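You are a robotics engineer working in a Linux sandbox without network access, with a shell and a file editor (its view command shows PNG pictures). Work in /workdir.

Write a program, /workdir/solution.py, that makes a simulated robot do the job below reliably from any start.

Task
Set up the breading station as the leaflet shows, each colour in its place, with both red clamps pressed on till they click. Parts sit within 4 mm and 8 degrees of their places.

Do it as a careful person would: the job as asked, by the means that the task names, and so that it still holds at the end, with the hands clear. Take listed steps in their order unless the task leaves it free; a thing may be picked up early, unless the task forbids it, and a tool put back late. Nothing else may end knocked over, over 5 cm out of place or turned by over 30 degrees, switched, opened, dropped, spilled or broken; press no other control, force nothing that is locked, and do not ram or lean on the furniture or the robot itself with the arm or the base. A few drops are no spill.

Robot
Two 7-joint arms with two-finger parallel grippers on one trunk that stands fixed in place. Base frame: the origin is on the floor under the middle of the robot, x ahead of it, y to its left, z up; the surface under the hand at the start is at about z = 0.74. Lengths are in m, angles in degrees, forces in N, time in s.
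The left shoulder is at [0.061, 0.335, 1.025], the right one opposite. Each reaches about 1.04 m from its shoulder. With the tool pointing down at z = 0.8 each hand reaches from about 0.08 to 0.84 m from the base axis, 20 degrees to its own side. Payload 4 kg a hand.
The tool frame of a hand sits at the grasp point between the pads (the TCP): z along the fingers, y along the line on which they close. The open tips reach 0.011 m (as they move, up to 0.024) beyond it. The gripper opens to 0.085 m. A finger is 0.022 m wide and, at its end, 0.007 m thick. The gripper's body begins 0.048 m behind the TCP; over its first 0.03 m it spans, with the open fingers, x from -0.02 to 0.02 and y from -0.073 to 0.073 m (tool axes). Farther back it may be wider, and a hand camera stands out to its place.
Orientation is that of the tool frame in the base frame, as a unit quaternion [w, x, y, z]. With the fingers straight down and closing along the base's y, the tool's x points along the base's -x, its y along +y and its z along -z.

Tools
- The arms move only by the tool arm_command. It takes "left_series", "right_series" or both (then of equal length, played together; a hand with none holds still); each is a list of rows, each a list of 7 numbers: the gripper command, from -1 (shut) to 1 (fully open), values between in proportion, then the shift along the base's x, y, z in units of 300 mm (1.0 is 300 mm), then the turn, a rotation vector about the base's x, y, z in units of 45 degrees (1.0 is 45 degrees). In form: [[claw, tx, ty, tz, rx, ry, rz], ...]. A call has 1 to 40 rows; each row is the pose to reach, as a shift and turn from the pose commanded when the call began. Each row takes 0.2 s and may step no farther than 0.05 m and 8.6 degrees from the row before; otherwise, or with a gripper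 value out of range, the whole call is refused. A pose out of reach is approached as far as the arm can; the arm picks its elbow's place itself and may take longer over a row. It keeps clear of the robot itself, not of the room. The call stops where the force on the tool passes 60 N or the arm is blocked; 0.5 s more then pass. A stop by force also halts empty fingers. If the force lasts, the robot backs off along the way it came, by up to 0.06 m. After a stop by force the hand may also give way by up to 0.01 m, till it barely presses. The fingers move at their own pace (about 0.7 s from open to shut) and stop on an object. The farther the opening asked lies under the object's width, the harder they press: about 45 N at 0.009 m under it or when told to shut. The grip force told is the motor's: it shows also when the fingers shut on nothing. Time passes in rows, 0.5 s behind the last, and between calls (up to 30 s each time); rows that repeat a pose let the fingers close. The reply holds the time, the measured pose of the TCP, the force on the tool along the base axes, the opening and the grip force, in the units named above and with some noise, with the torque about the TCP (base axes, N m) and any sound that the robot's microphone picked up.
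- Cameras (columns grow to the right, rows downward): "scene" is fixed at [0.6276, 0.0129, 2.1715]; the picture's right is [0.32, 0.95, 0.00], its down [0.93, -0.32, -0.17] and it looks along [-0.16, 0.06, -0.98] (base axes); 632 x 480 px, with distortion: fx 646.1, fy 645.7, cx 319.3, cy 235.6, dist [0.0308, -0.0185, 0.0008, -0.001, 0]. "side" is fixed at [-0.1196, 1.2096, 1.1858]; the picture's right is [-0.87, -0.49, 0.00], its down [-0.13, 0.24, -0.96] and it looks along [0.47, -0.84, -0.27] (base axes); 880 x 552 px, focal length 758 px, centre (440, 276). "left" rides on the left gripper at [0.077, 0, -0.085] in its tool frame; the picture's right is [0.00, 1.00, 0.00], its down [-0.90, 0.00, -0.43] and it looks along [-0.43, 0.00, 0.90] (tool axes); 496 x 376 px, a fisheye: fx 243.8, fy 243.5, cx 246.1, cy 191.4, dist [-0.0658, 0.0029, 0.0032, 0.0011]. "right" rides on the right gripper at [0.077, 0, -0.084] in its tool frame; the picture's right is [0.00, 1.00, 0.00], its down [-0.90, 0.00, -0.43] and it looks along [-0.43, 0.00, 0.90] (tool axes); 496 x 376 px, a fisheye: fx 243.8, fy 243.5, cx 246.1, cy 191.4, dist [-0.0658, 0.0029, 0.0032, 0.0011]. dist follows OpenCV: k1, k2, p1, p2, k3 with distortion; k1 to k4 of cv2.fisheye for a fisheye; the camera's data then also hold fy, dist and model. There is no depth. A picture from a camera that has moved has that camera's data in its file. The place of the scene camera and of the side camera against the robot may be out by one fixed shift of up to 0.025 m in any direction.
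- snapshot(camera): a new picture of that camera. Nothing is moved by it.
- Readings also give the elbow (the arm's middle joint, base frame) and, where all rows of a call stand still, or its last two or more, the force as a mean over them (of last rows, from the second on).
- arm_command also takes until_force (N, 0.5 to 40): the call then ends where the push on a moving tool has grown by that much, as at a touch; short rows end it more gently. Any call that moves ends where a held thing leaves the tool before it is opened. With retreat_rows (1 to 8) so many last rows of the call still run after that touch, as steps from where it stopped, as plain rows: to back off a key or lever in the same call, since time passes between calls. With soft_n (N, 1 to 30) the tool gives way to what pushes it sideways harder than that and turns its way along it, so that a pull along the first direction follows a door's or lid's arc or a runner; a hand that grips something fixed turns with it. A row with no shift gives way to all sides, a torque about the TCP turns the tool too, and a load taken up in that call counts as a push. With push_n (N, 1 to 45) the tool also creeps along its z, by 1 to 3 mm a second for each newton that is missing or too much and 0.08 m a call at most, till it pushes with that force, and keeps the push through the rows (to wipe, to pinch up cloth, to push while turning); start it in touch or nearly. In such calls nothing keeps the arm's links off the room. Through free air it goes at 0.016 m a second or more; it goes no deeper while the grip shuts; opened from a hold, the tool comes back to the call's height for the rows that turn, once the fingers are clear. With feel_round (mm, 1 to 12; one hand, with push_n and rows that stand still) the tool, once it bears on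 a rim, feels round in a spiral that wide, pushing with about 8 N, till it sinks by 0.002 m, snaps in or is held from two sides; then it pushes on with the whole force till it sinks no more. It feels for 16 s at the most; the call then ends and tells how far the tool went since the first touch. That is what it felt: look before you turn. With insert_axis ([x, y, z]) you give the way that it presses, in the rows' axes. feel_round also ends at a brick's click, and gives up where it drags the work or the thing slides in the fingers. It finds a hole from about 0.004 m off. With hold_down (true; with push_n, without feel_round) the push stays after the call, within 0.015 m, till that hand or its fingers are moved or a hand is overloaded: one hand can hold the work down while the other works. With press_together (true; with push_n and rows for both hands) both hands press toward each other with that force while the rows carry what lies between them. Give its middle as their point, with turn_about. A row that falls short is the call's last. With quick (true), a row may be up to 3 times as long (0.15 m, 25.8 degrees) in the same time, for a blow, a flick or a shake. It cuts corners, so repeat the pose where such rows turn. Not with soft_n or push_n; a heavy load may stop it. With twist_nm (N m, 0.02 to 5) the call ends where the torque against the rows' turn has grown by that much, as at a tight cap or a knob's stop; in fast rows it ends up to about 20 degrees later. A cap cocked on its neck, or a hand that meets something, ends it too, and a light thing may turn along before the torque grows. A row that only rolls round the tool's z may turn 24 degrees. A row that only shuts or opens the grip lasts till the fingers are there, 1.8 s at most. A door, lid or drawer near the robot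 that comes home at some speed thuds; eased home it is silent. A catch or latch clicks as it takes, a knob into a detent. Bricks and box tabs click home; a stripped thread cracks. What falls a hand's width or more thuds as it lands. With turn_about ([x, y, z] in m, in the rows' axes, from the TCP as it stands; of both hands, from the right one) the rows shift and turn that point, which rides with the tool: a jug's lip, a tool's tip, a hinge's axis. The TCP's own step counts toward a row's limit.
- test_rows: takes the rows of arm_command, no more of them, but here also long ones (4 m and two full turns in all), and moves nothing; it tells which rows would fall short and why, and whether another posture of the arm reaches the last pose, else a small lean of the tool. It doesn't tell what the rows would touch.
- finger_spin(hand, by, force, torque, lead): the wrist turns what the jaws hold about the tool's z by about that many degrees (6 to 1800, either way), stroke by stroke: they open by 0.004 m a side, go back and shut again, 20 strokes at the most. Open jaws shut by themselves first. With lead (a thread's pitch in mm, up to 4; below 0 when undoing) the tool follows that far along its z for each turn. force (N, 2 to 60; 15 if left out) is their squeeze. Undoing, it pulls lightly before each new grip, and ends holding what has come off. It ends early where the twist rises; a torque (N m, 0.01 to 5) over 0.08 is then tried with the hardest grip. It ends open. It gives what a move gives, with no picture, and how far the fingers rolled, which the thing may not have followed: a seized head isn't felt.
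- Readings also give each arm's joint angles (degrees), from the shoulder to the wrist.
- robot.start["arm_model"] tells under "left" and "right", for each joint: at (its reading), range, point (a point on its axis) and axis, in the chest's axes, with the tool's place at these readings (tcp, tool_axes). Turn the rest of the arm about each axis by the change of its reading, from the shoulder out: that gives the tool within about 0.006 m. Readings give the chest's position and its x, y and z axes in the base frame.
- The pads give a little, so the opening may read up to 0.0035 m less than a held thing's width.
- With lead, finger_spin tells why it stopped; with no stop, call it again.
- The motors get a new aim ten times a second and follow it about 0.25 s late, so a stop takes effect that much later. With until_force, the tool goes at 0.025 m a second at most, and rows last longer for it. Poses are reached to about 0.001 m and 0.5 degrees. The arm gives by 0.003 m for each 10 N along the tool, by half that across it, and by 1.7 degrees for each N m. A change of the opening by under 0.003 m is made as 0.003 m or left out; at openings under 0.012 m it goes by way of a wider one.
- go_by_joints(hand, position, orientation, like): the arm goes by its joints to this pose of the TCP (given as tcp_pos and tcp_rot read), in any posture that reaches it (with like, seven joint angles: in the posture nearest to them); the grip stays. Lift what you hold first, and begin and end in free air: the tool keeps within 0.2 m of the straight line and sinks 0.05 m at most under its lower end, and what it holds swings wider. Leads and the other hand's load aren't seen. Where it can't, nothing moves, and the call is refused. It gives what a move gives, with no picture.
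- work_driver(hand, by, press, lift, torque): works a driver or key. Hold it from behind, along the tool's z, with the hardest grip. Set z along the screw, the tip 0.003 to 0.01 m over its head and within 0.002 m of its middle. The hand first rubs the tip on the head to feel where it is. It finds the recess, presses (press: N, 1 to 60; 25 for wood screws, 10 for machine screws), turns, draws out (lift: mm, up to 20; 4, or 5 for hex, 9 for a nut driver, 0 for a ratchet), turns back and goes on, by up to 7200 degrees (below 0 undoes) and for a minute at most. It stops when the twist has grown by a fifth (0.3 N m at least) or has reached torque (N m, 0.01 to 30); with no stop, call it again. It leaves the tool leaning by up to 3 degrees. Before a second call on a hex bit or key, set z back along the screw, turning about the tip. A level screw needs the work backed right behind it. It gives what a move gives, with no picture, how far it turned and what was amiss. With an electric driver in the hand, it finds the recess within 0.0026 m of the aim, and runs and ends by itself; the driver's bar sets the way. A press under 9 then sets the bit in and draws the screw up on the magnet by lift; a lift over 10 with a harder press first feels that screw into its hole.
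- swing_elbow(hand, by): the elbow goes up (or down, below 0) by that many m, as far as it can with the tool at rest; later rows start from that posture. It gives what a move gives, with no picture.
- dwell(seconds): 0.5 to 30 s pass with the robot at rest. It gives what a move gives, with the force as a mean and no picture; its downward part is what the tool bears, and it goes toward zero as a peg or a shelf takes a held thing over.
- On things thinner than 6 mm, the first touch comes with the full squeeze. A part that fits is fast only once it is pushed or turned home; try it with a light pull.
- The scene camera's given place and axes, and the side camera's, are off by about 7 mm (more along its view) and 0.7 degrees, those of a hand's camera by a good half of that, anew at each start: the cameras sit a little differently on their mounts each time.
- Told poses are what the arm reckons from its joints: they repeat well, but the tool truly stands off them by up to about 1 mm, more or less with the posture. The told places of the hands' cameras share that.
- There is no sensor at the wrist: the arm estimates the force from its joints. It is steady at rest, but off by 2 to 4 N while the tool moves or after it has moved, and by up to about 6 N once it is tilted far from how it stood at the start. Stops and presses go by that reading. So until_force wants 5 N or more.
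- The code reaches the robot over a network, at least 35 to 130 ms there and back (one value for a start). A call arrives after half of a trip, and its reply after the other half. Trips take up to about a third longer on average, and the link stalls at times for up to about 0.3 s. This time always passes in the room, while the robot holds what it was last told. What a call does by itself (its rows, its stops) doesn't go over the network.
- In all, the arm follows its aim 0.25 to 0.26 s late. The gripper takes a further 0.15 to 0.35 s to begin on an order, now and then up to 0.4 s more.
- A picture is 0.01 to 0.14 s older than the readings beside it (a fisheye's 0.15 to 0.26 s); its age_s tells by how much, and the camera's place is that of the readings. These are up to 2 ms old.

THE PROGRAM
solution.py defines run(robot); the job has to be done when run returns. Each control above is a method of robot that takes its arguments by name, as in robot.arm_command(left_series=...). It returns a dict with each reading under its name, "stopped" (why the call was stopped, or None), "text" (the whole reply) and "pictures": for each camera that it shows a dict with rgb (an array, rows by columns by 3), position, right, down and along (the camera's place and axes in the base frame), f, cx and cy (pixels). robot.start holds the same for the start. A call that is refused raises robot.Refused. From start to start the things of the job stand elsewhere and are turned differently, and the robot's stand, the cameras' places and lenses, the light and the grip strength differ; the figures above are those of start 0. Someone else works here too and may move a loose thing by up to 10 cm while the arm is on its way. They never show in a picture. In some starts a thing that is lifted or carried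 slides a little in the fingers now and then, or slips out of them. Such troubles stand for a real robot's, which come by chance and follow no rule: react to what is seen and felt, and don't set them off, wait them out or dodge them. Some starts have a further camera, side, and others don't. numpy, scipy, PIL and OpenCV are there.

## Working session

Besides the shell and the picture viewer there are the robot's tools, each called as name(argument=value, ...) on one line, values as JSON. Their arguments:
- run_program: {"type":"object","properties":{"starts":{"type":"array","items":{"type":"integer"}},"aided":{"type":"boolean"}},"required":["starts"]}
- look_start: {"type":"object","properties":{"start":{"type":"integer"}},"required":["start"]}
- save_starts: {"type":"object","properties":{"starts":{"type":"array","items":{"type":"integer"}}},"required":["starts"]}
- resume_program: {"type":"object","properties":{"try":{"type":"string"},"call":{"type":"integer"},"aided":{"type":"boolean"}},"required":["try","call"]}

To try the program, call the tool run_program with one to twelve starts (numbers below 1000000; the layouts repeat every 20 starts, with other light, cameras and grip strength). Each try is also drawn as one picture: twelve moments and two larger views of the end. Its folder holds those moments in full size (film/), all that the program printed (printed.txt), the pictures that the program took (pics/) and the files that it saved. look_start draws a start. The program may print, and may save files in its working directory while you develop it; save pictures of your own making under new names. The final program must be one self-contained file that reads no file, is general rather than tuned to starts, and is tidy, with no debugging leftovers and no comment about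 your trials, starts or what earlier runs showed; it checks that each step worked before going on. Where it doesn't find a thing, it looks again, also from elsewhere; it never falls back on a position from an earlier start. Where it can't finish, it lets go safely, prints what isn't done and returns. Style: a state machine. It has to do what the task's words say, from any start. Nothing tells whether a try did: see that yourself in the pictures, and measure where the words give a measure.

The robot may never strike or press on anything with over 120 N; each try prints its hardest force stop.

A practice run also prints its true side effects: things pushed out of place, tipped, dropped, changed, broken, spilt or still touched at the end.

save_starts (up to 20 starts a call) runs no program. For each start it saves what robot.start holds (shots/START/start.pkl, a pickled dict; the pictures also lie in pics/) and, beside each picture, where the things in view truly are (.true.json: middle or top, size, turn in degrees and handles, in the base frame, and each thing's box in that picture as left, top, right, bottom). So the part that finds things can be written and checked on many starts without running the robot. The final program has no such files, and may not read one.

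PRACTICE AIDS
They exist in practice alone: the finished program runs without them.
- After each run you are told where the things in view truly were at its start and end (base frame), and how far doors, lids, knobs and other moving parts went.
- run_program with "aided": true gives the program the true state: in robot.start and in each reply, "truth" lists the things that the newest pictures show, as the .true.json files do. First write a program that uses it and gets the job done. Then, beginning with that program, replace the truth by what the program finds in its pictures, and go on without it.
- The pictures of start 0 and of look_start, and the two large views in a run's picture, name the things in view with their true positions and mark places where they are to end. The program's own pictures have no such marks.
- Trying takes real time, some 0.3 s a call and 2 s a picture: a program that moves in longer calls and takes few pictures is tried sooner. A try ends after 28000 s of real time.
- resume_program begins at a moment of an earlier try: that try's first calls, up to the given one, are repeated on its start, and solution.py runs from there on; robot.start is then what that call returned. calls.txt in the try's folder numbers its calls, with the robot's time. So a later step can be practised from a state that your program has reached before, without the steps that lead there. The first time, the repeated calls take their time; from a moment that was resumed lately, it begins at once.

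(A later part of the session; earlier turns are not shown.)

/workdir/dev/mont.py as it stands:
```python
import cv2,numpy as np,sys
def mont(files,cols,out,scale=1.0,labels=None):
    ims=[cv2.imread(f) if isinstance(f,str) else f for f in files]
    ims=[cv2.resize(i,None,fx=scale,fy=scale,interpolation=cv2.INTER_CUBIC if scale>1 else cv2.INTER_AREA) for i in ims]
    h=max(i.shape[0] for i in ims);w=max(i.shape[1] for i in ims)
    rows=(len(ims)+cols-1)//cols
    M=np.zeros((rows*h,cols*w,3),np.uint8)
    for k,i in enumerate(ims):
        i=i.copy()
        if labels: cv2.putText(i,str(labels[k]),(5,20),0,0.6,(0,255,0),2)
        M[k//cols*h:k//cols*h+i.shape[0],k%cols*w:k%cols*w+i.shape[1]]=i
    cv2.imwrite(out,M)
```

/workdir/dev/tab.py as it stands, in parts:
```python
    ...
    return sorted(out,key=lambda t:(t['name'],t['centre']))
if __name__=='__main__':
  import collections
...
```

```bash
cd /workdir; grep move runs/004_start0/printed.txt | cut -c1-200 | awk '{$1=$1};1' | sed 's/real [0-9.]* \[\]//' | sed -n '1,50p' | cut -c1-150; cd dev; python3 -c "
from mont import *
import pickle
S=pickle.load(open('../runs/004_start0/shots.pkl','rb'))
print([(i,s['tag']) for i,s in enumerate(S)])
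mont([np.ascontiguousarray(s['rgb'][::-1,::-1,::-1][120:,60:440]) for s in S[:2]],1,f'../view/a.png',3)
mont([np.ascontiguousarray(s['rgb'][:,:,::-1]) for s in S[29:45]],4,f'../view/b.png',1,list(range(29,45)))
"
```

```text
left move [0.62 0.005 0.93 ] -> [0.6199 0.0049 0.9299] rerr 0.13 None t 2.1  [23.2, 44.5, -22.2, 66.9, 28.2, 61.2, 130.5] [-0.6, -0.7, -0.4] 0.0852
left move [0.745 0.005 0.875] -> [0.7449 0.0052 0.8744] rerr 0.05 None t 3.9  [22.8, 64.6, -21.7, 34.0, 28.6, 71.3, 143.3] [-1.2, 0.0, 0.1] 0.0852
left move [0.62 0.005 0.95 ] -> [0.6203 0.0051 0.951 ] rerr 0.13 None t 5.5  [23.0, 43.6, -23.1, 64.8, 27.9, 64.1, 131.4] [0.4, 0.2, -1.6] 0.0852
left move [0.62 0.1 0.93] -> [0.6197 0.1003 0.9299] rerr 0.13 None t 6.9  [12.8, 38.4, -22.6, 78.8, 26.4, 54.3, 137.2] [-1.7, -1.2, -0.9] 0.0852
left move [0.745 0.1 0.875] -> [0.7453 0.0994 0.8746] rerr 0.24 None t 8.7  [12.9, 57.4, -21.8, 50.6, 27.6, 62.2, 146.6] [-1.2, 0.4, -0.3] 0.0852
left move [0.62 0.1 0.95] -> [0.6194 0.1003 0.9507] rerr 0.31 None t 10.3  [11.7, 37.4, -24.4, 76.8, 26.0, 57.4, 138.0] [-1.2, -0.3, -1.3] 0.0852
left move [0.4109 0.104 0.9288] -> [0.4112 0.1034 0.9281] rerr 0.11 None t 12.2  [10.7, 25.5, -30.8, 101.4, 15.2, 57.3, 132.5] [0.2, -0.1, -1.0] 0.085
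left move [0.4819 0.104 0.9005] -> [0.482 0.1042 0.9011] rerr 0.29 None t 14.1  [8.2, 51.0, -30.2, 66.0, 9.8, 89.1, 145.3] [-0.5, -0.1, 1.2] 0.0852
left move [0.446 0.1 0.9139] -> [0.4461 0.1004 0.9133] rerr 0.18 None t 16.3  [10.5, 30.9, -20.6, 94.1, 0.9, 59.6, 105.9] [-0.2, -0.3, -1.0] 0.0852
left move [0.45 0.0649 0.9288] -> [0.4497 0.0645 0.9291] rerr 0.16 None t 18.5  [30.1, 28.4, -6.0, 91.7, 3.4, 59.9, 52.8] [-0.8, 1.3, -0.3] 0.0852
left move [0.45 0.1359 0.9005] -> [0.4502 0.1358 0.9007] rerr 0.47 None t 20.4  [-10.5, 27.8, -27.2, 110.2, -18.3, 40.4, 90.4] [0.6, -1.0, -1.0] 0.085
left move [0.4451 0.1089 0.9138] -> [0.4453 0.1087 0.9142] rerr 0.62 None t 22.6  [32.5, 18.2, 8.0, 114.3, -13.9, 33.6, 30.1] [0.3, -0.1, -1.3] 0.0852
left move [0.4891 0.104 0.9288] -> [0.4892 0.1041 0.9283] rerr 0.43 None t 24.9  [41.8, 30.8, 22.4, 89.4, -13.0, 62.6, -16.1] [-0.3, 0.0, 0.1] 0.0852
left move [0.4181 0.104 0.9005] -> [0.418 0.1042 0.9002] rerr 0.27 None t 26.7  [76.2, 19.8, 39.9, 125.2, 10.2, 20.3, -49.3] [-1.4, 0.1, -1.2] 0.0852
left move [0.454 0.108 0.9139] -> [0.4534 0.108 0.9142] rerr 0.12 None t 28.9  [64.5, 30.1, 42.1, 100.8, -12.7, 53.3, -64.8] [-0.9, -0.4, -0.2] 0.0852
left move [0.45 0.097 0.9138] -> [0.4506 0.0968 0.9132] rerr 0.41 None t 31.2  [69.7, 41.4, 53.4, 89.4, -19.3, 70.2, -105.2] [-1.2, -0.3, -0.2] 0.0852
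left move [0.5483 0.104 0.9361] -> [0.5485 0.1048 0.9368] rerr 0.48 None t 34.6  [30.5, 47.4, 20.6, 57.9, -18.5, 91.7, -11.9] [-0.9, -0.3, -0.9] 0.085
left move [0.45 0.0057 0.9361] -> [0.4496 0.0057 0.9356] rerr 0.20 None t 38.0  [48.5, 39.8, 4.8, 71.4, 7.7, 79.8, 43.3] [0.4, 1.0, -0.2] 0.0852
left move [0.3517 0.104 0.9361] -> [0.3515 0.1035 0.9369] rerr 0.43 None t 41.4  [34.5, 10.1, -14.2, 120.7, 21.2, 40.9, 116.4] [0.4, 0.3, -1.3] 0.0852
left move [ 0.4371 -0.016 0.833 ] -> [ 0.4369 -0.0158 0.8323] rerr 0.47 None t 43.5  [26.3, 53.1, -18.7, 69.9, 2.1, 74.6, 139.5] [-0.3, -0.1, -0.9] 0.
left move [ 0.5371 -0.016 0.833 ] -> [ 0.5376 -0.0161 0.8332] rerr 0.40 None t 45.1  [25.1, 64.5, -17.6, 43.0, 4.4, 90.0, 144.1] [-0.5, 0.0, -0.3] 0.0
left move [0.4371 0.104 0.833 ] -> [0.4375 0.1037 0.8329] rerr 0.19 None t 47.0  [14.1, 46.1, -18.7, 85.3, 3.8, 68.0, 148.5] [-0.9, -0.4, 0.1] 0.0852
left move [0.5371 0.104 0.833 ] -> [0.5359 0.1044 0.8325] rerr 0.19 None t 48.6  [13.3, 56.6, -17.8, 61.4, 6.2, 82.0, 152.3] [-0.6, 0.1, -0.4] 0.0852
left move [0.4371 0.224 0.833 ] -> [0.4376 0.2241 0.8336] rerr 0.36 None t 50.4  [1.4, 42.0, -17.5, 93.9, 6.8, 65.2, 159.8] [0.0, -1.2, -0.3] 0.0852
left move [0.5371 0.224 0.833 ] -> [0.5377 0.2237 0.8325] rerr 0.14 None t 52.0  [1.9, 52.3, -16.9, 70.7, 8.5, 78.0, 162.0] [-0.3, -0.6, 0.2] 0.0852
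left move [0.45 0.3 1. ] -> [0.4491 0.2999 1.0004] rerr 0.26 None t 53.9  [-10.8, 15.0, -19.1, 98.9, 5.2, 66.8, 170.3] [-0.3, -0.7, -1.2] 0.0852
left move [0.4702 0.495 0.8745] -> [0.4707 0.4952 0.8745] rerr 0.26 None t 56.0  [-40.4, 44.5, -38.3, 86.0, 28.9, 75.0, 175.4] [0.7, 0.0, -0.2] 0.0852
left move [0.5842 0.495 0.8745] -> [0.5844 0.495 0.8741] rerr 0.13 None t 57.7  [-31.8, 58.9, -43.2, 57.1, 36.0, 90.9, 175.7] [-1.5, 0.1, 0.0] 0.0852
left move [0.3562 0.495 0.8745] -> [0.3561 0.4943 0.8749] rerr 0.06 None t 59.9  [-61.2, 41.4, -58.4, 107.3, 38.1, 70.9, 165.6] [0.2, 1.7, -1.4] 0.085
left move [0.3901 0.44 0.9181] -> [0.39 0.4403 0.9182] rerr 0.37 None t 61.7  [-85.5, 29.9, -82.9, 126.8, 44.2, 41.2, 155.6] [-1.0, 0.1, -0.1] 0.0852
left move [0.456 0.3741 0.9181] -> [0.456 0.3741 0.9181] rerr 0.09 None t 65.1  [-23.7, 27.4, -40.3, 106.6, 36.9, 61.7, 55.4] [-1.6, 1.3, -0.6] 0.0852
left move [0.456 0.4595 0.9327] -> [0.4562 0.4597 0.9321] rerr 0.28 None t 67.2  [-63.9, 39.7, -54.7, 94.0, 13.1, 66.6, 99.0] [-0.2, 0.1, -0.5] 0.0852
left move [0.4616 0.44 0.9339] -> [0.462 0.4402 0.9346] rerr 0.46 None t 70.6  [-38.2, 17.9, -25.5, 110.8, 6.9, 43.4, 10.1] [-1.3, 0.1, -1.2] 0.0852
left move [0.456 0.4095 0.9308] -> [0.4556 0.4093 0.9302] rerr 0.28 None t 74.0  [-44.3, 27.5, -46.8, 103.7, 23.5, 58.7, 78.4] [-1.7, 0.0, -1.6] 0.085
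left move [0.4 0.5 1.05] -> [0.3999 0.5003 1.051 ] rerr 0.23 None t 77.2  [-79.4, 34.3, -87.5, 92.5, 34.3, 86.5, 169.9] [-1.1, 0.1, -0.4] 0.0852
right move [ 0.3244 -0.24 0.9039] -> [ 0.3242 -0.24 0.9038] rerr 0.26 None t 79.2  [-36.4, 38.3, -78.0, 118.7, 34.3, 65.3, 120.5] [1.9, 0.7, 1.5] 0.08
right move [ 0.4644 -0.2 0.9139] -> [ 0.4643 -0.1999 0.914 ] rerr 0.40 None t 81.0  [-20.9, 48.9, -68.1, 90.9, 38.5, 79.0, 127.4] [-0.1, 0.2, 1.0] 0.0
right move [ 0.4944 -0.29 0.9439] -> [ 0.4943 -0.2904 0.9439] rerr 0.25 None t 82.6  [-31.3, 48.7, -70.2, 85.4, 39.4, 85.9, 138.9] [1.8, 2.3, 0.3] 0.0
right move [ 0.5944 -0.25 0.9239] -> [ 0.5945 -0.25 0.9237] rerr 0.44 None t 84.2  [-16.4, 58.1, -63.4, 62.3, 43.9, 92.8, 144.2] [0.6, 1.6, -0.5] 0.08
right move [ 0.4324 -0.2224 0.9388] -> [ 0.4322 -0.223 0.9387] rerr 0.31 None t 86.5  [-27.3, 31.4, -63.4, 105.4, 31.5, 63.0, 87.0] [-0.3, 1.3, 0.9] 0
right move [ 0.46 -0.2109 0.9388] -> [ 0.4604 -0.2102 0.9393] rerr 0.23 None t 88.7  [-16.5, 29.3, -48.5, 99.9, 24.5, 62.0, 49.7] [0.8, -0.4, -0.8] 0.
right move [ 0.46 -0.2819 0.9105] -> [ 0.4597 -0.2822 0.9104] rerr 0.34 None t 90.5  [-51.4, 40.7, -62.1, 106.6, 13.5, 50.6, 78.6] [0.5, 3.5, -0.4] 0.
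right move [ 0.46 -0.1376 0.9369] -> [ 0.4605 -0.1374 0.9374] rerr 0.33 None t 92.8  [14.3, 37.6, -37.5, 85.9, 35.2, 81.6, 30.0] [-1.2, 2.8, -0.4] 0.0
right move [ 0.4658 -0.2442 0.9335] -> [ 0.4661 -0.2443 0.9328] rerr 0.26 None t 95.2  [-21.6, 21.1, -37.9, 109.5, 10.8, 45.4, 24.7] [0.2, 2.1, -0.4] 
right move [ 0.4991 -0.25 0.9388] -> [ 0.4981 -0.2498 0.9386] rerr 0.54 None t 97.4  [-5.8, 26.5, -23.0, 95.6, 11.3, 60.1, -21.0] [-0.1, -0.2, -0.5] 0
right move [ 0.4281 -0.25 0.9105] -> [ 0.4287 -0.2496 0.911 ] rerr 0.40 None t 99.4  [7.5, 8.8, -12.1, 133.8, 35.7, 16.9, -51.2] [-1.2, 0.7, 0.4] 0.08
right move [ 0.5724 -0.25 0.9369] -> [ 0.5725 -0.2501 0.9365] rerr 0.12 None t 102.0  [3.2, 49.7, -10.2, 54.1, 4.2, 96.5, -11.4] [1.3, 0.4, 0.7] 0.085
right move [ 0.46 -0.2891 0.9388] -> [ 0.4598 -0.2893 0.9392] rerr 0.20 None t 105.5  [14.2, 19.3, 11.4, 104.3, -4.6, 56.8, -91.1] [-0.1, 0.8, -2.8] 0
right move [ 0.4709 -0.25 0.9432] -> [ 0.4711 -0.2503 0.9436] rerr 0.35 None t 108.9  [6.4, 15.3, -7.4, 110.4, 6.0, 44.5, -17.3] [-1.9, 2.4, 0.7] 0.08
right move [ 0.46 -0.2391 0.9432] -> [ 0.46 -0.2387 0.9425] rerr 0.22 None t 112.3  [-17.6, 22.6, -31.1, 103.5, 2.2, 54.9, 77.6] [0.6, 0.6, 0.0] 0.085
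[(0, 'leafA'), (1, 'leafB'), (2, 'base'), (3, 'base'), (4, 'base'), (5, 'base'), (6, 'base'), (7, 'base'), (8, 'base'), (9, 'base'), (10, 'base'), (11, 'base'), (12, 'base'), (13, 'base'), (14, 'base'), (15, 'basec'), (16, 'basec'), (17, 'basec'), (18, 'basec'), (19, 'basec'), (20, 'basec'), (21, 'pan'), (22, 'pan'), (23, 'pan'), (24, 'pan'), (25, 'pan'), (26, 'pan'), (27, 'pan'), (28, 'pan'), (29, 'tray'), (30, 'tray'), (31, 'tray'), (32, 'tray'), (33, 'tray'), (34, 'tray'), (35, 'tray'), (36, 'tray'), (37, 'tray'), (38, 'tray'), (39, 'tray'), (40, 'tray'), (41, 'tray'), (42, 'tray'), (43, 'tray'), (44, 'tray'), (45, 'base'), (46, 'base'), (47, 'base'), (48, 'base'), (49, 'base'), (50, 'clamp'), (51, 'grid'), (52, 'grip'), (53, 'grip'), (54, 'grip'), (55, 'grip')]
```

View /workdir/view/a.png

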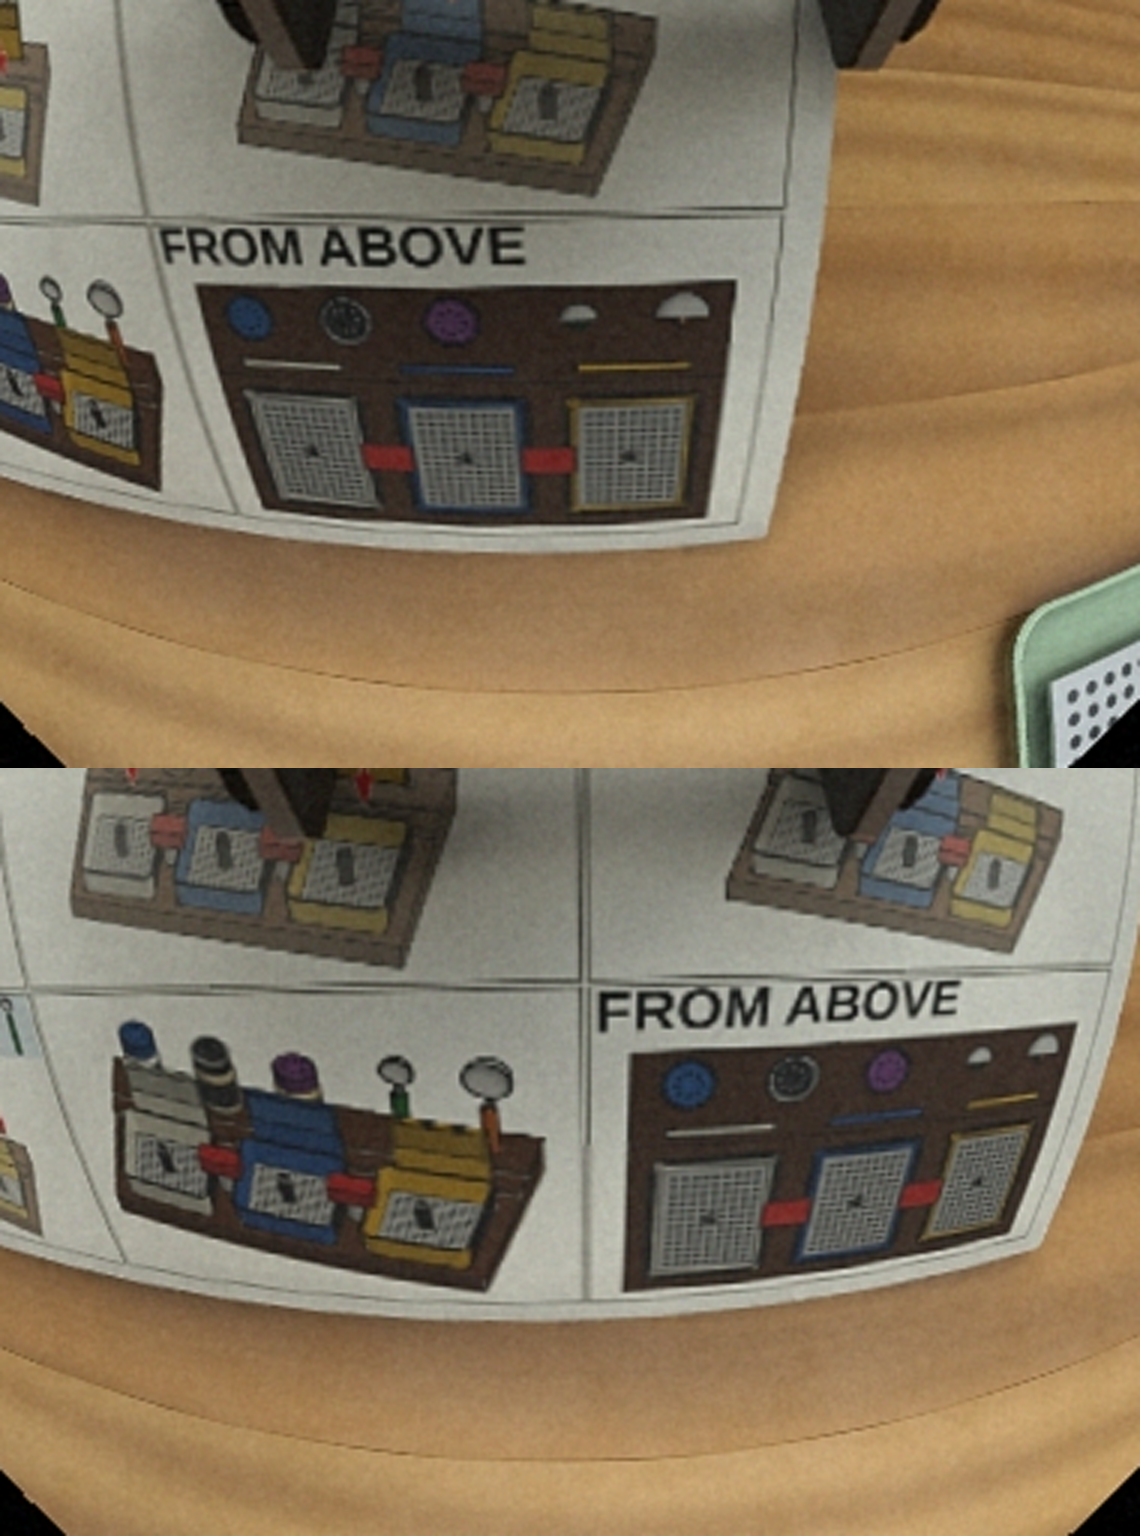

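View /workdir/view/b.png

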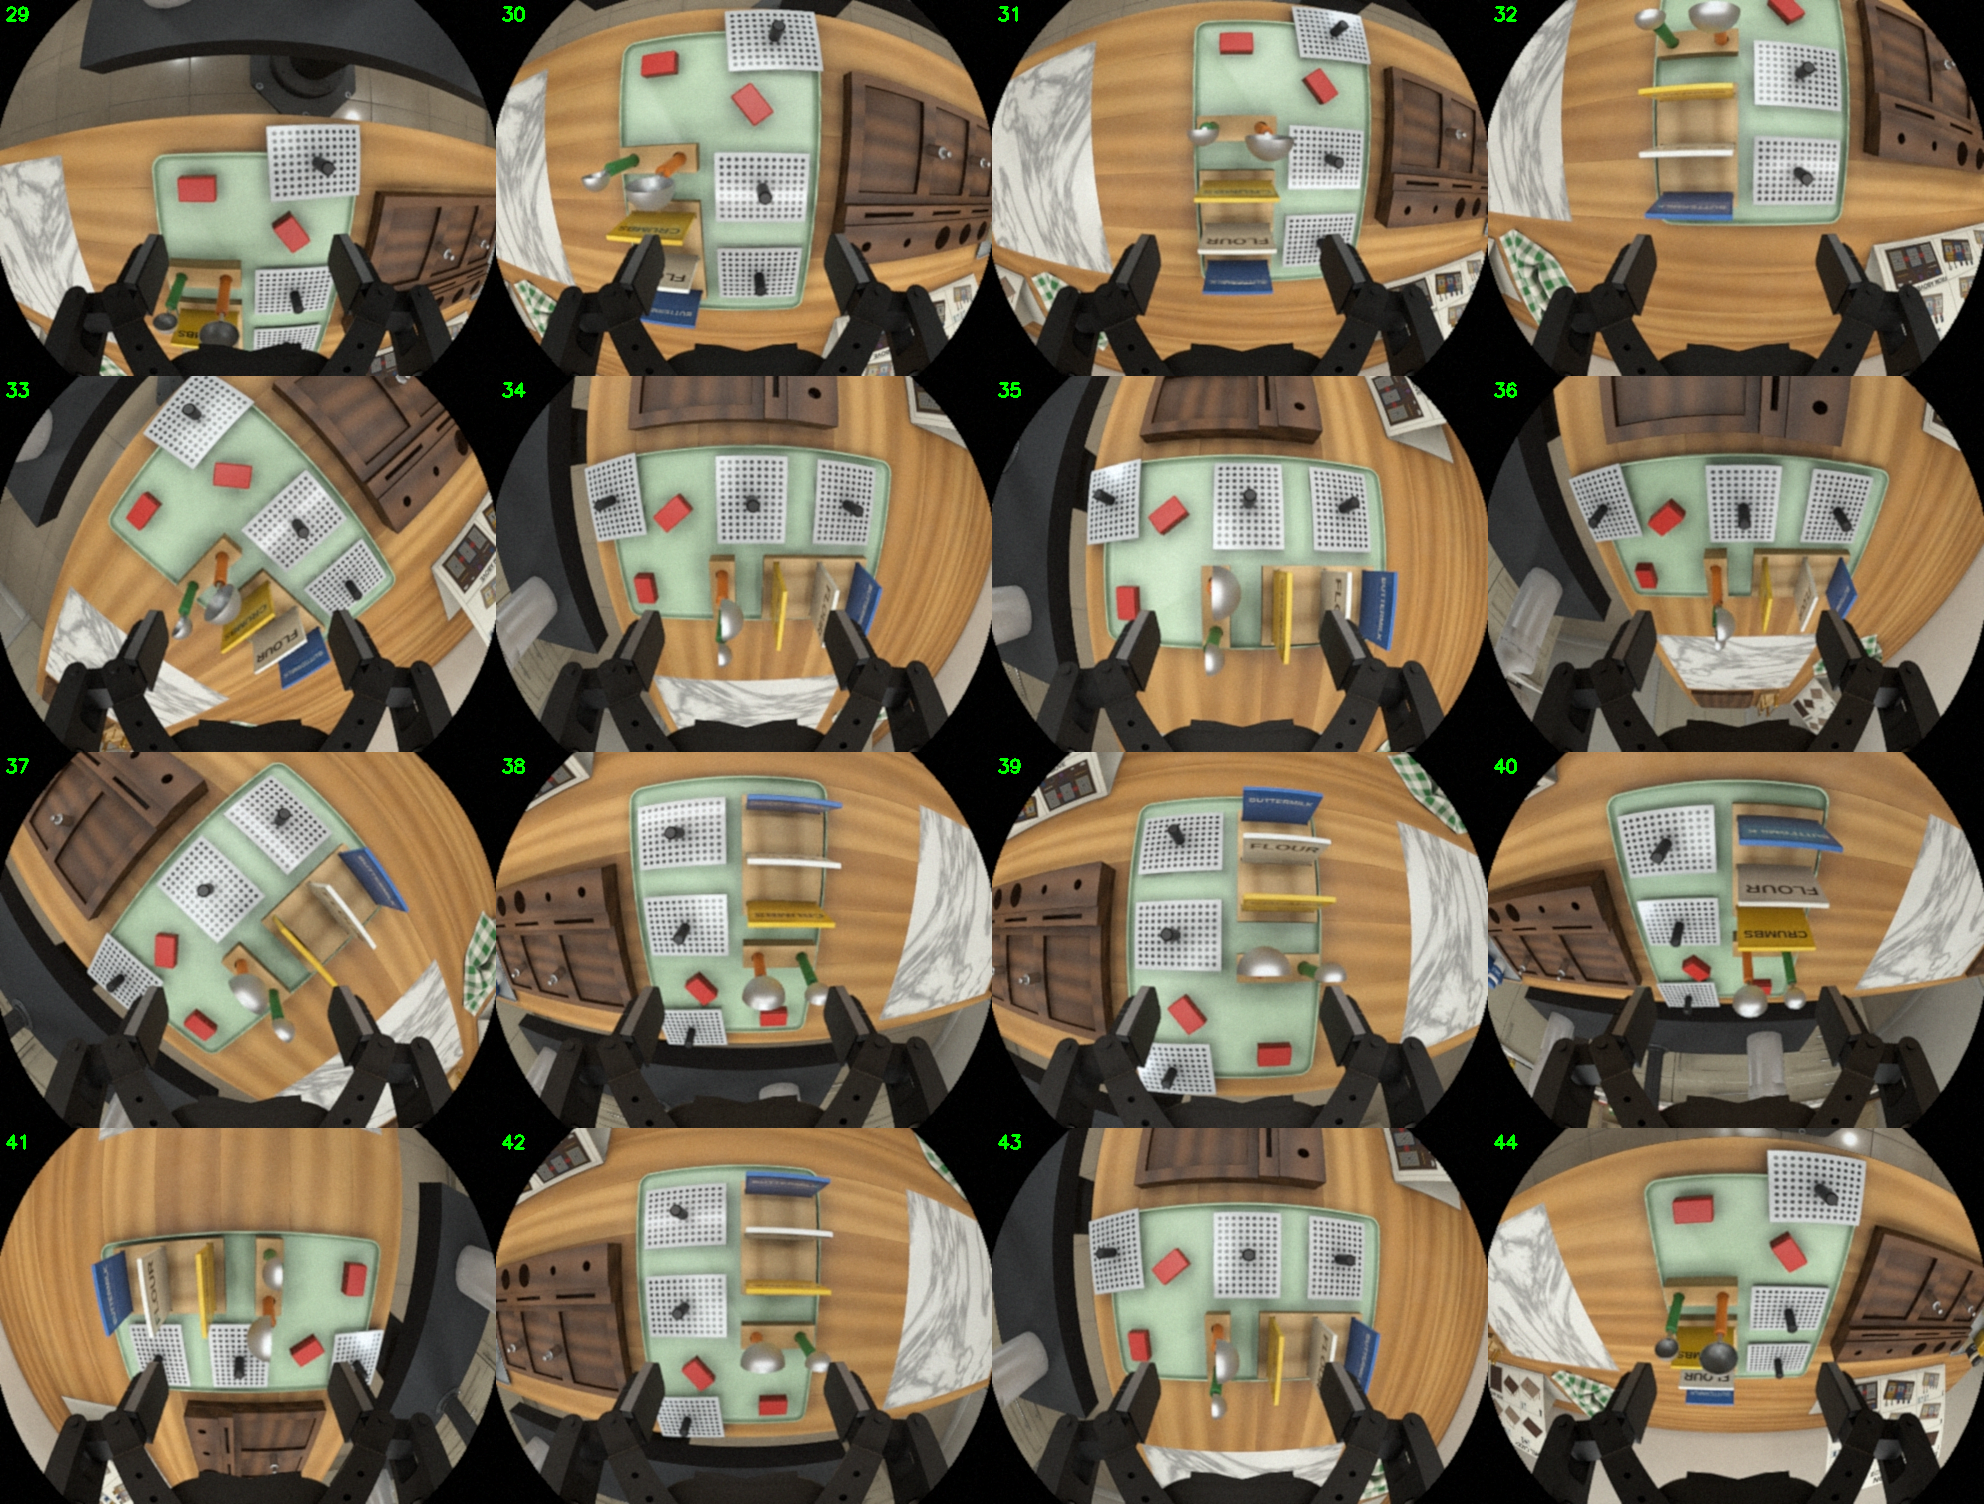

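```bash
cd /workdir/dev; cat > cam0.py <<'E'
import numpy as np, cv2, pickle
from scipy.spatial.transform import Rotation as Rot
from scipy.optimize import least_squares
class V:
    def __init__(s,pic,corr=np.zeros(6)):
        s.pic=pic;s.rgb=pic['rgb'];s.k=np.array(pic['dist'])[:4];s.f=np.array([pic['f'],pic['fy']]);s.c=np.array([pic['cx'],pic['cy']])
        R=np.c_[pic['right'],pic['down'],pic['along']];u,_,vt=np.linalg.svd(R);s.R0=u@vt;s.p0=np.array(pic['position']);s.set(corr)
    def set(s,c):
        s.R=s.R0@Rot.from_rotvec(c[:3]).as_matrix();s.p=s.p0+s.R0@c[3:6]
    def proj(s,P):
        Q=(np.asarray(P)-s.p)@s.R;r=np.hypot(Q[...,0],Q[...,1])+1e-12;t=np.arctan2(r,Q[...,2]);t2=t*t
        d=t*(1+t2*(s.k[0]+t2*(s.k[1]+t2*(s.k[2]+t2*s.k[3]))))
        return Q[...,:2]*(d/r)[...,None]*s.f+s.c
    def rayc(s,uv):
        m=(np.asarray(uv,float)-s.c)/s.f;d=np.linalg.norm(m,axis=-1)+1e-12;t=d.copy()
        for _ in range(12):
            t2=t*t;t=d/(1+t2*(s.k[0]+t2*(s.k[1]+t2*(s.k[2]+t2*s.k[3]))))
        return np.concatenate([m*(np.sin(t)/d)[...,None],np.cos(t)[...,None]],-1)
    def ray(s,uv): return s.rayc(uv)@s.R.T
    def plane(s,O,A,B,ar,br,res):
        a=np.arange(ar[0],ar[1],res);b=np.arange(br[0],br[1],res)
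        P=np.array(O)+a[None,:,None]*np.array(A)+b[:,None,None]*np.array(B)
        uv=s.proj(P).astype(np.float32)
        return cv2.remap(s.rgb,uv[...,0],uv[...,1],cv2.INTER_CUBIC)
E
cat > ba.py <<'E'
from cam0 import *
S=pickle.load(open('../runs/004_start0/shots.pkl','rb'))
sift=cv2.SIFT_create(contrastThreshold=0.02,enable_precise_upscale=True)
out={}
for hand in ('left','right'):
    vs=[V(s) for s in S if s['hand']==hand and s['tag']!='grip']
    F=[]
    for v in vs:
        g=cv2.cvtColor(v.rgb,cv2.COLOR_RGB2GRAY);m=np.zeros_like(g);cv2.circle(m,(246,191),235,255,-1);m[228:,:175]=0;m[228:,318:]=0;m[335:]=0
        k,d=sift.detectAndCompute(g,m);F.append((v.rayc(np.array([x.pt for x in k])),d))
    M=[]
    for i in range(len(vs)):
        for j in range(i):
            mm=[a for a,b in cv2.BFMatcher().knnMatch(F[i][1],F[j][1],k=2) if a.distance<.7*b.distance]
            if len(mm)>5: M.append((i,j,F[i][0][[a.queryIdx for a in mm]],F[j][0][[a.trainIdx for a in mm]]))
    def res(x):
        for v in vs:v.set(x)
        R=[]
        for i,j,a,b in M:
            a=a@vs[i].R.T;b=b@vs[j].R.T;t=vs[i].p-vs[j].p
            n1=np.cross(t,a);n2=np.cross(t,b)
            R.append((n1*b).sum(1)/np.sqrt((n1**2).sum(1)+(n2**2).sum(1))*244)
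        return np.concatenate(R)
    x=np.zeros(6)
    for sc in (3,1,.5):
        x=least_squares(res,x,loss='cauchy',f_scale=sc,x_scale=.001).x
    r=res(x);print(hand,len(r),np.degrees(x[:3]).round(2),(x[3:]*1000).round(2),np.median(abs(r)),np.median(abs(res(np.zeros(6)))))
    out[hand]=x
pickle.dump(out,open('corr0.pkl','wb'))
E
python3 ba.py; cat > ortho.py <<'E'
from cam0 import *
from mont import mont
S=pickle.load(open('../runs/004_start0/shots.pkl','rb'));C=pickle.load(open('corr0.pkl','rb'))
VS=[V(s,C[s['hand']]) for s in S]
def grid(im,ar,br,res,step=0.01):
    im=np.ascontiguousarray(im[:,:,::-1])
    for a in np.arange(np.ceil(ar[0]/step)*step,ar[1],step):
        u=int(round((a-ar[0])/res));cv2.line(im,(u,0),(u,6),(0,255,0),1)
        if round(a/step)%2==0: cv2.putText(im,'%d'%round(a*1000),(u-12,18),0,.35,(0,255,0),1)
    for b in np.arange(np.ceil(br[0]/step)*step,br[1],step):
        u=int(round((b-br[0])/res));cv2.line(im,(0,u),(6,u),(0,255,0),1)
        if round(b/step)%2==0: cv2.putText(im,'%d'%round(b*1000),(8,u+4),0,.35,(0,255,0),1)
    return im
if __name__=='__main__':
    yaw=np.radians(-91);A=np.array([np.cos(yaw),np.sin(yaw),0]);B=np.array([np.sin(yaw),-np.cos(yaw),0])
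    ids=[3,4,5,6,7,8,9,10,11,12]
    zs=np.arange(.74,.79,.001)
    st=np.array([[VS[i].plane([.45,.104,z],A,B,(-.2,.2),(-.125,.125),.001).astype(np.float32).mean(2) for i in ids] for z in zs])
    st=st-np.array([[cv2.GaussianBlur(a,(0,0),4) for a in b] for b in st])
    sharp=(st.mean(1))**2
    for name,(b0,b1) in {'holes':(20,60),'slots':(72,84),'front':(100,235)}.items():
        s=sharp[:,b0:b1,20:380].mean((1,2));print(name,zs[np.argsort(-s)[:3]])
    ims=[]
    for z in (.76,.77):
        im=np.median([VS[i].plane([.45,.104,z],A,B,(-.205,.205),(-.125,.125),.00033) for i in ids],0)
        ims.append(grid(np.clip(im*1.8,0,255).astype(np.uint8),(-.205,.205),(-.125,.125),.00033))
    mont(ims,1,'../view/a.png')
E
python3 ortho.py
```

```text
left 8155 [ 0.15 -0.29  0.34] [ 2.57 -0.1   1.13] 6.656655779582716 6.808246887506897
right 11465 [ 0.26 -0.11  0.04] [-0.12  0.67  1.75] 5.246971665629733 5.421151929310803
holes [0.784 0.785 0.783]
slots [0.78  0.781 0.779]
front [0.768 0.769 0.767]
```

View /workdir/view/a.png

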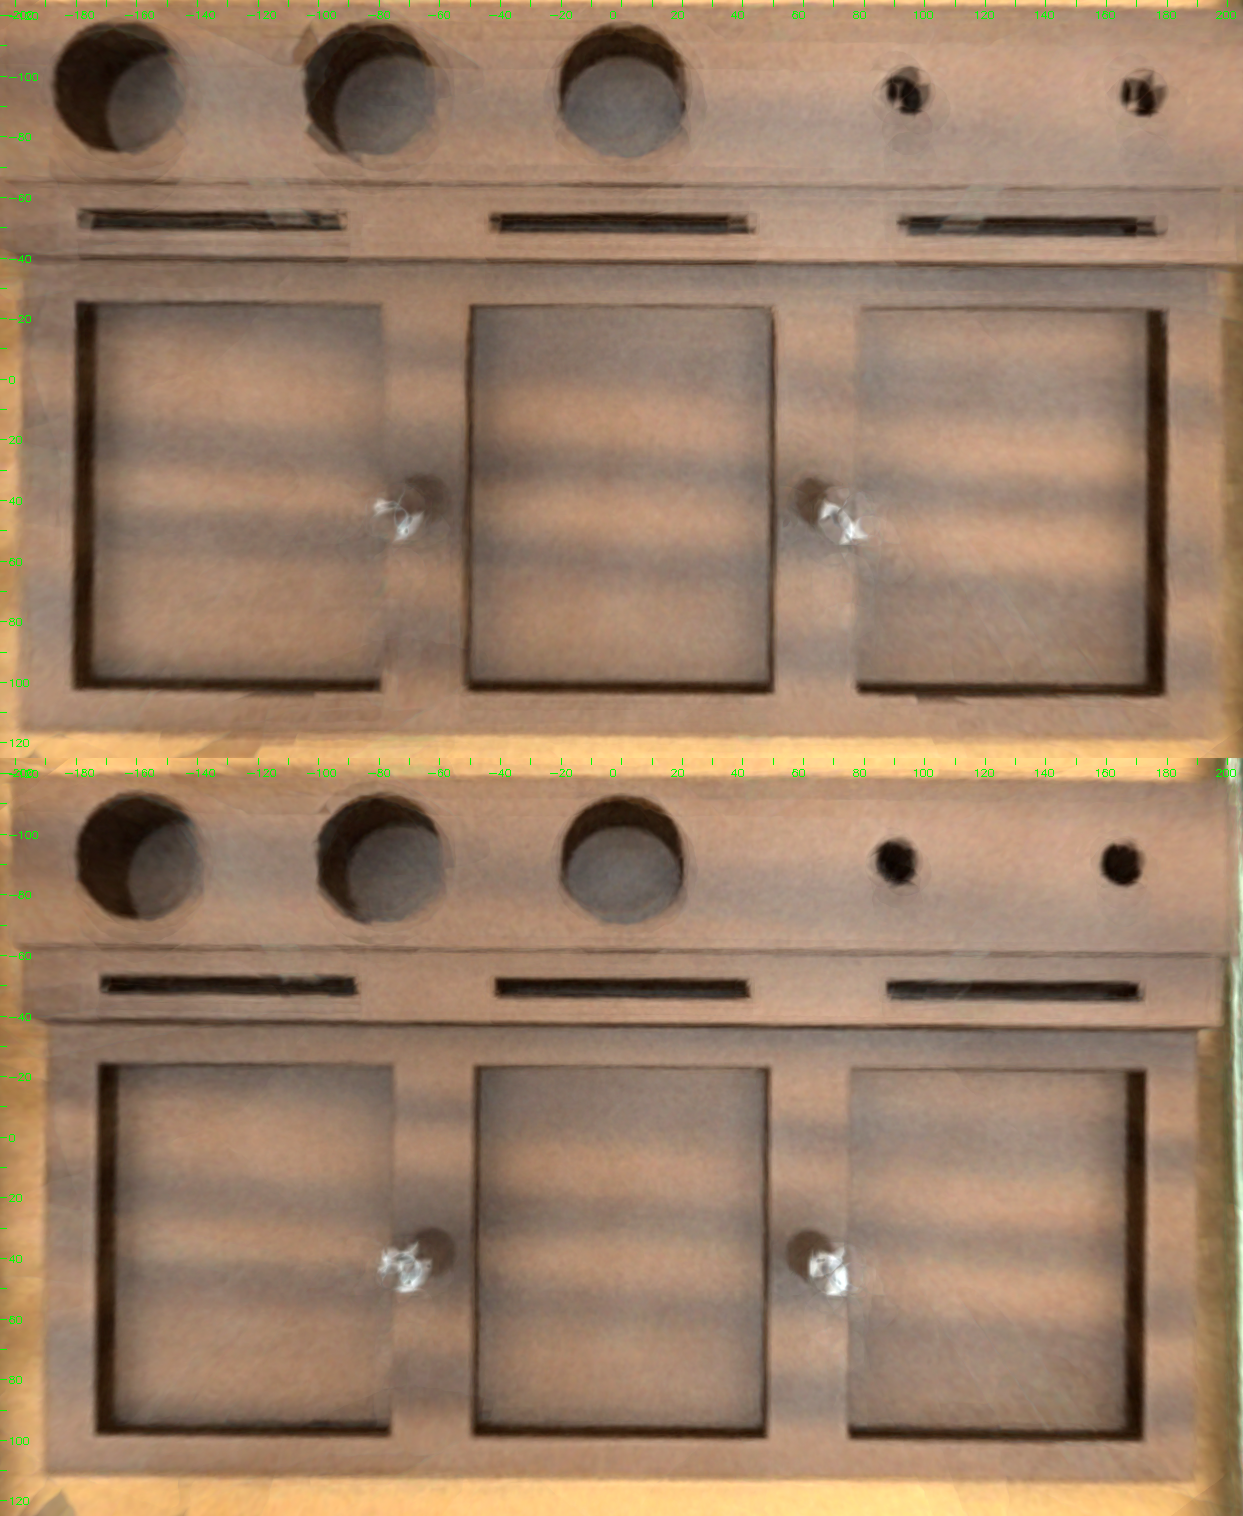

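```bash
cd /workdir/dev; cat > meas.py <<'E'
from cam0 import *
from mont import mont
def seg(a,b,n,pol=0):
    a=np.array(a,float);b=np.array(b,float);t=(np.arange(n)+.5)/n
    return np.c_[a+t[:,None]*(b-a),np.tile((b-a)/np.linalg.norm(b-a),(n,1)),np.full(n,pol)]
def rect(cx,cy,hx,hy,z,nx,ny,pol=0,cut=0):
    return np.r_[seg((cx-hx+cut,cy-hy,z),(cx+hx-cut,cy-hy,z),nx,pol),seg((cx+hx,cy-hy+cut,z),(cx+hx,cy+hy-cut,z),ny,pol),seg((cx+hx-cut,cy+hy,z),(cx-hx+cut,cy+hy,z),nx,pol),seg((cx-hx,cy+hy-cut,z),(cx-hx,cy-hy+cut,z),ny,pol)]
def circ(cx,cy,r,z,n,pol=0):
    a=np.arange(n)*2*np.pi/n
    return np.c_[cx+r*np.cos(a),cy+r*np.sin(a),np.full(n,z),-np.sin(a),np.cos(a),np.zeros(n),np.full(n,pol)]
def search(v,P,T,pol,reach,thr=5):
    uv=v.proj(P);t=v.proj(P+T*1e-4)-uv;t/=np.linalg.norm(t,axis=1)[:,None]+1e-12
    n=np.c_[t[:,1],-t[:,0]]
    out=np.cross(T,[0,0,1.]);n*=np.where(((v.proj(P+out*1e-4)-uv)*n).sum(1)<0,-1,1)[:,None]
    s=np.arange(-reach-1,reach+1.01,.5)
    if not hasattr(v,'img'): v.img=cv2.GaussianBlur(v.rgb.astype(np.float32),(0,0),.5)
    prof=0
    for o in (-1,0,1):
        q=(uv[:,None]+s[None,:,None]*n[:,None]+o*t[:,None]).astype(np.float32)
        prof=prof+cv2.remap(v.img,q[...,0],q[...,1],cv2.INTER_CUBIC)/3
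    g=prof[:,2:]-prof[:,:-2];m=np.linalg.norm(g,axis=2)
    m=np.where(pol[:,None]*g.sum(2)<0,0,m);s=s[1:-1]
    pk=(m[:,1:-1]>=m[:,2:])&(m[:,1:-1]>m[:,:-2])
    k=np.argmax(m[:,1:-1]*pk*np.exp(-.5*(s[1:-1]/reach)**2),1)+1;i=np.arange(len(P))
    a,b,c=m[i,k-1],m[i,k],m[i,k+1];d=s[k]+.25*(a-c)/(a-2*b+c-1e-9)
    ok=pk.any(1)&(b>thr)&(np.hypot(uv[:,0]-246,uv[:,1]-191)<238)&(uv[:,1]>4)&(uv[:,1]<335)&~((uv[:,1]>228)&(abs(uv[:,0]-246)>72))
    return uv+d[:,None]*n,n,ok
def measure(model,par,views,corr,free_cam=False,fixed=(),reaches=(5,3,2,1.5,1.5),vis=None,thr=5):
    names=[k for k in par if k not in fixed];hands=sorted({v.pic['hand'] for v in views})
    x=np.array([par[k] for k in names],float)
    if free_cam: x=np.r_[x,np.concatenate([corr[h] for h in hands])*1000]
    def world(x):
        p=dict(par);p.update(zip(names,x))
        for v in views:
            k=len(names)+6*hands.index(v.pic['hand']);v.set(x[k:k+6]/1000 if free_cam else corr[v.pic['hand']])
        E=model(p);R=Rot.from_euler('xyz',[p.get('rx',0),p.get('ry',0),p['yaw']],degrees=True).as_matrix()
        return p,(E[:,:3]@R.T+[p['x'],p['y'],p['z']])/1000,E[:,3:6]@R.T,E[:,6]
    for reach in reaches:
        p,P,T,pol=world(x);obs=[search(v,P,T,pol,reach,thr) for v in views]
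        if vis: obs=[(a,b,c&vis(v,P,T)) for v,(a,b,c) in zip(views,obs)]
        def res(x):
            P=world(x)[1]
            return np.concatenate([((v.proj(P[ok])-q[ok])*n[ok]).sum(1) for v,(q,n,ok) in zip(views,obs)])
        x=least_squares(res,x,loss='cauchy',f_scale=max(.3,reach/4),max_nfev=15).x
    p,P,T,pol=world(x);r=res(x)
    print({k:round(float(v),2) for k,v in p.items()},'n',len(r),'med',np.median(abs(r)).round(3))
    if free_cam:
        corr={h:x[len(names)+6*i:len(names)+6*i+6]/1000 for i,h in enumerate(hands)};print({h:(c*1000).round(2) for h,c in corr.items()})
    return p,corr,P,obs
def draw(v,P,sc=3,ok=None,pad=15):
    im=cv2.resize(np.ascontiguousarray(v.rgb[:,:,::-1]),None,fx=sc,fy=sc,interpolation=cv2.INTER_CUBIC);uv=(v.proj(P)+.5)*sc-.5
    for k,q in enumerate(uv): cv2.circle(im,(int(round(q[0])),int(round(q[1]))),1,(0,255,0) if ok is None or ok[k] else (0,0,255),-1)
    lo=np.maximum(uv.min(0)-pad*sc,0).astype(int);hi=(uv.max(0)+pad*sc).astype(int)
    return im[lo[1]:hi[1],lo[0]:hi[0]]
E
cat > mbase.py <<'E'
from meas import *
S=pickle.load(open('../runs/004_start0/shots.pkl','rb'));C=pickle.load(open('corr0.pkl','rb'))
def base(p):
    E=[]
    for k in (-1,0,1):
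        E.append(rect(k*p['pitch'],p['ry_'],p['rw'],p['rl'],p['zd'],10,12,1,4))
        E.append(rect(k*p['sp'],p['sy'],p['sl'],p['sw'],p['zs'],10,1,1,1))
    for k in range(3): E.append(circ(p['h%d'%k],p['hy'],p['hr'],p['zh'],20,1))
    for k in (3,4): E.append(circ(p['h%d'%k],p['hy2'],p['hr2'],p['zh'],10,1))
    E.append(seg((-185,-112.5,p['zd']),(185,-112.5,p['zd']),30,0))
    E.append(seg((185,p['back'],p['zh']),(-185,p['back'],p['zh']),30,0))
    E.append(seg((-185,p['r1'],p['zs']),(185,p['r1'],p['zs']),30,0))
    E.append(seg((-185,p['r2'],p['zh']),(185,p['r2'],p['zh']),30,0))
    for s in (-1,1):
        E.append(seg((s*p['hx'],-s*70-40,p['zd']),(s*p['hx'],s*70-40,p['zd']),12,0))
        E.append(seg((s*p['hx'],-s*22+87,p['zh']),(s*p['hx'],s*22+87,p['zh']),5,0))
    return np.concatenate(E)
par=dict(x=450,y=104,z=740,yaw=-91,pitch=127,ry_=-38,rw=50,rl=62,zd=25,sp=127,sy=48,sl=41,sw=3,zs=35,h0=-155,h1=-77,h2=0,h3=88,h4=160,hy=89,hy2=88,hr=20.5,hr2=6.5,zh=38,back=112.5,r1=37,r2=60,hx=190)
views=[V(s) for s in S if s['tag'] in('base','basec')]
p,corr,P,obs=measure(base,par,views,C,True,fixed=('z',),reaches=(6,5,3,3,2,1.5,1.5))
pickle.dump(corr,open('corr1.pkl','wb'))
mont([draw(views[i],P,3,obs[i][2]) for i in (1,16)],1,'../view/a.png')
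# per view shifts
for v,(q,n,ok) in zip(views,obs):
    c0=corr[v.pic['hand']]
    def r(x):
        return ((v.proj(P[ok]+x/1000)-q[ok])*n[ok]).sum(1)
    x=least_squares(r,np.zeros(3),loss='cauchy',f_scale=.3).x;print(v.pic['hand'][0],x.round(2),np.median(abs(r(x))).round(2),end=' | ')
E
python3 mbase.py
```

```text
{'x': 449.43, 'y': 103.95, 'z': 740.0, 'yaw': -91.26, 'pitch': 123.95, 'ry_': -37.1, 'rw': 49.15, 'rl': 61.67, 'zd': 29.7, 'sp': 123.92, 'sy': 47.81, 'sl': 40.84, 'sw': 3.07, 'zs': 40.32, 'h0': -150.06, 'h1': -75.02, 'h2': -0.01, 'h3': 85.01, 'h4': 154.96, 'hy': 86.74, 'hy2': 86.77, 'hr': 19.8, 'hr2': 6.86, 'zh': 44.31, 'back': 112.72, 'r1': 37.05, 'r2': 59.33, 'hx': 190.33} n 7775 med 0.231
{'left': array([ 3.9 , -6.77,  3.65,  3.29,  0.47,  1.18]), 'right': array([ 4.13, -0.28, -2.  , -1.16,  0.42,  1.37])}
l [-0.31 -0.1  -0.04] 0.16 | l [-0.02 -0.04  0.14] 0.15 | l [-0.4   0.05 -0.02] 0.16 | l [-0.16 -0.17  0.16] 0.17 | l [-0.36 -0.06 -0.18] 0.13 | l [0.3  0.18 0.23] 0.11 | l [-0.18  0.12 -0.1 ] 0.18 | l [ 0.18  0.15 -0.12] 0.14 | l [-0.19  0.09  0.3 ] 0.12 | l [-0.09 -0.2   0.09] 0.14 | l [-0.21  0.2   0.12] 0.19 | l [-0.26  0.01  0.02] 0.16 | l [ 0.26 -0.41 -0.3 ] 0.19 | l [-0.04 -0.    0.44] 0.2 | l [ 0.41 -0.32 -0.23] 0.25 | l [0.3  0.35 0.03] 0.19 | l [-0.2   0.04  0.19] 0.18 | l [ 0.17 -0.07 -0.04] 0.17 | l [ 0.04 -0.01 -0.09] 0.17 | r [ 0.42 -0.39 -0.48] 0.19 | r [ 0.12  0.08 -0.33] 0.21 | r [ 0.6   0.34 -0.63] 0.17 | r [ 0.19 -0.01 -0.26] 0.16 | r [ 0.78 -0.16 -0.01] 0.16 | 
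```

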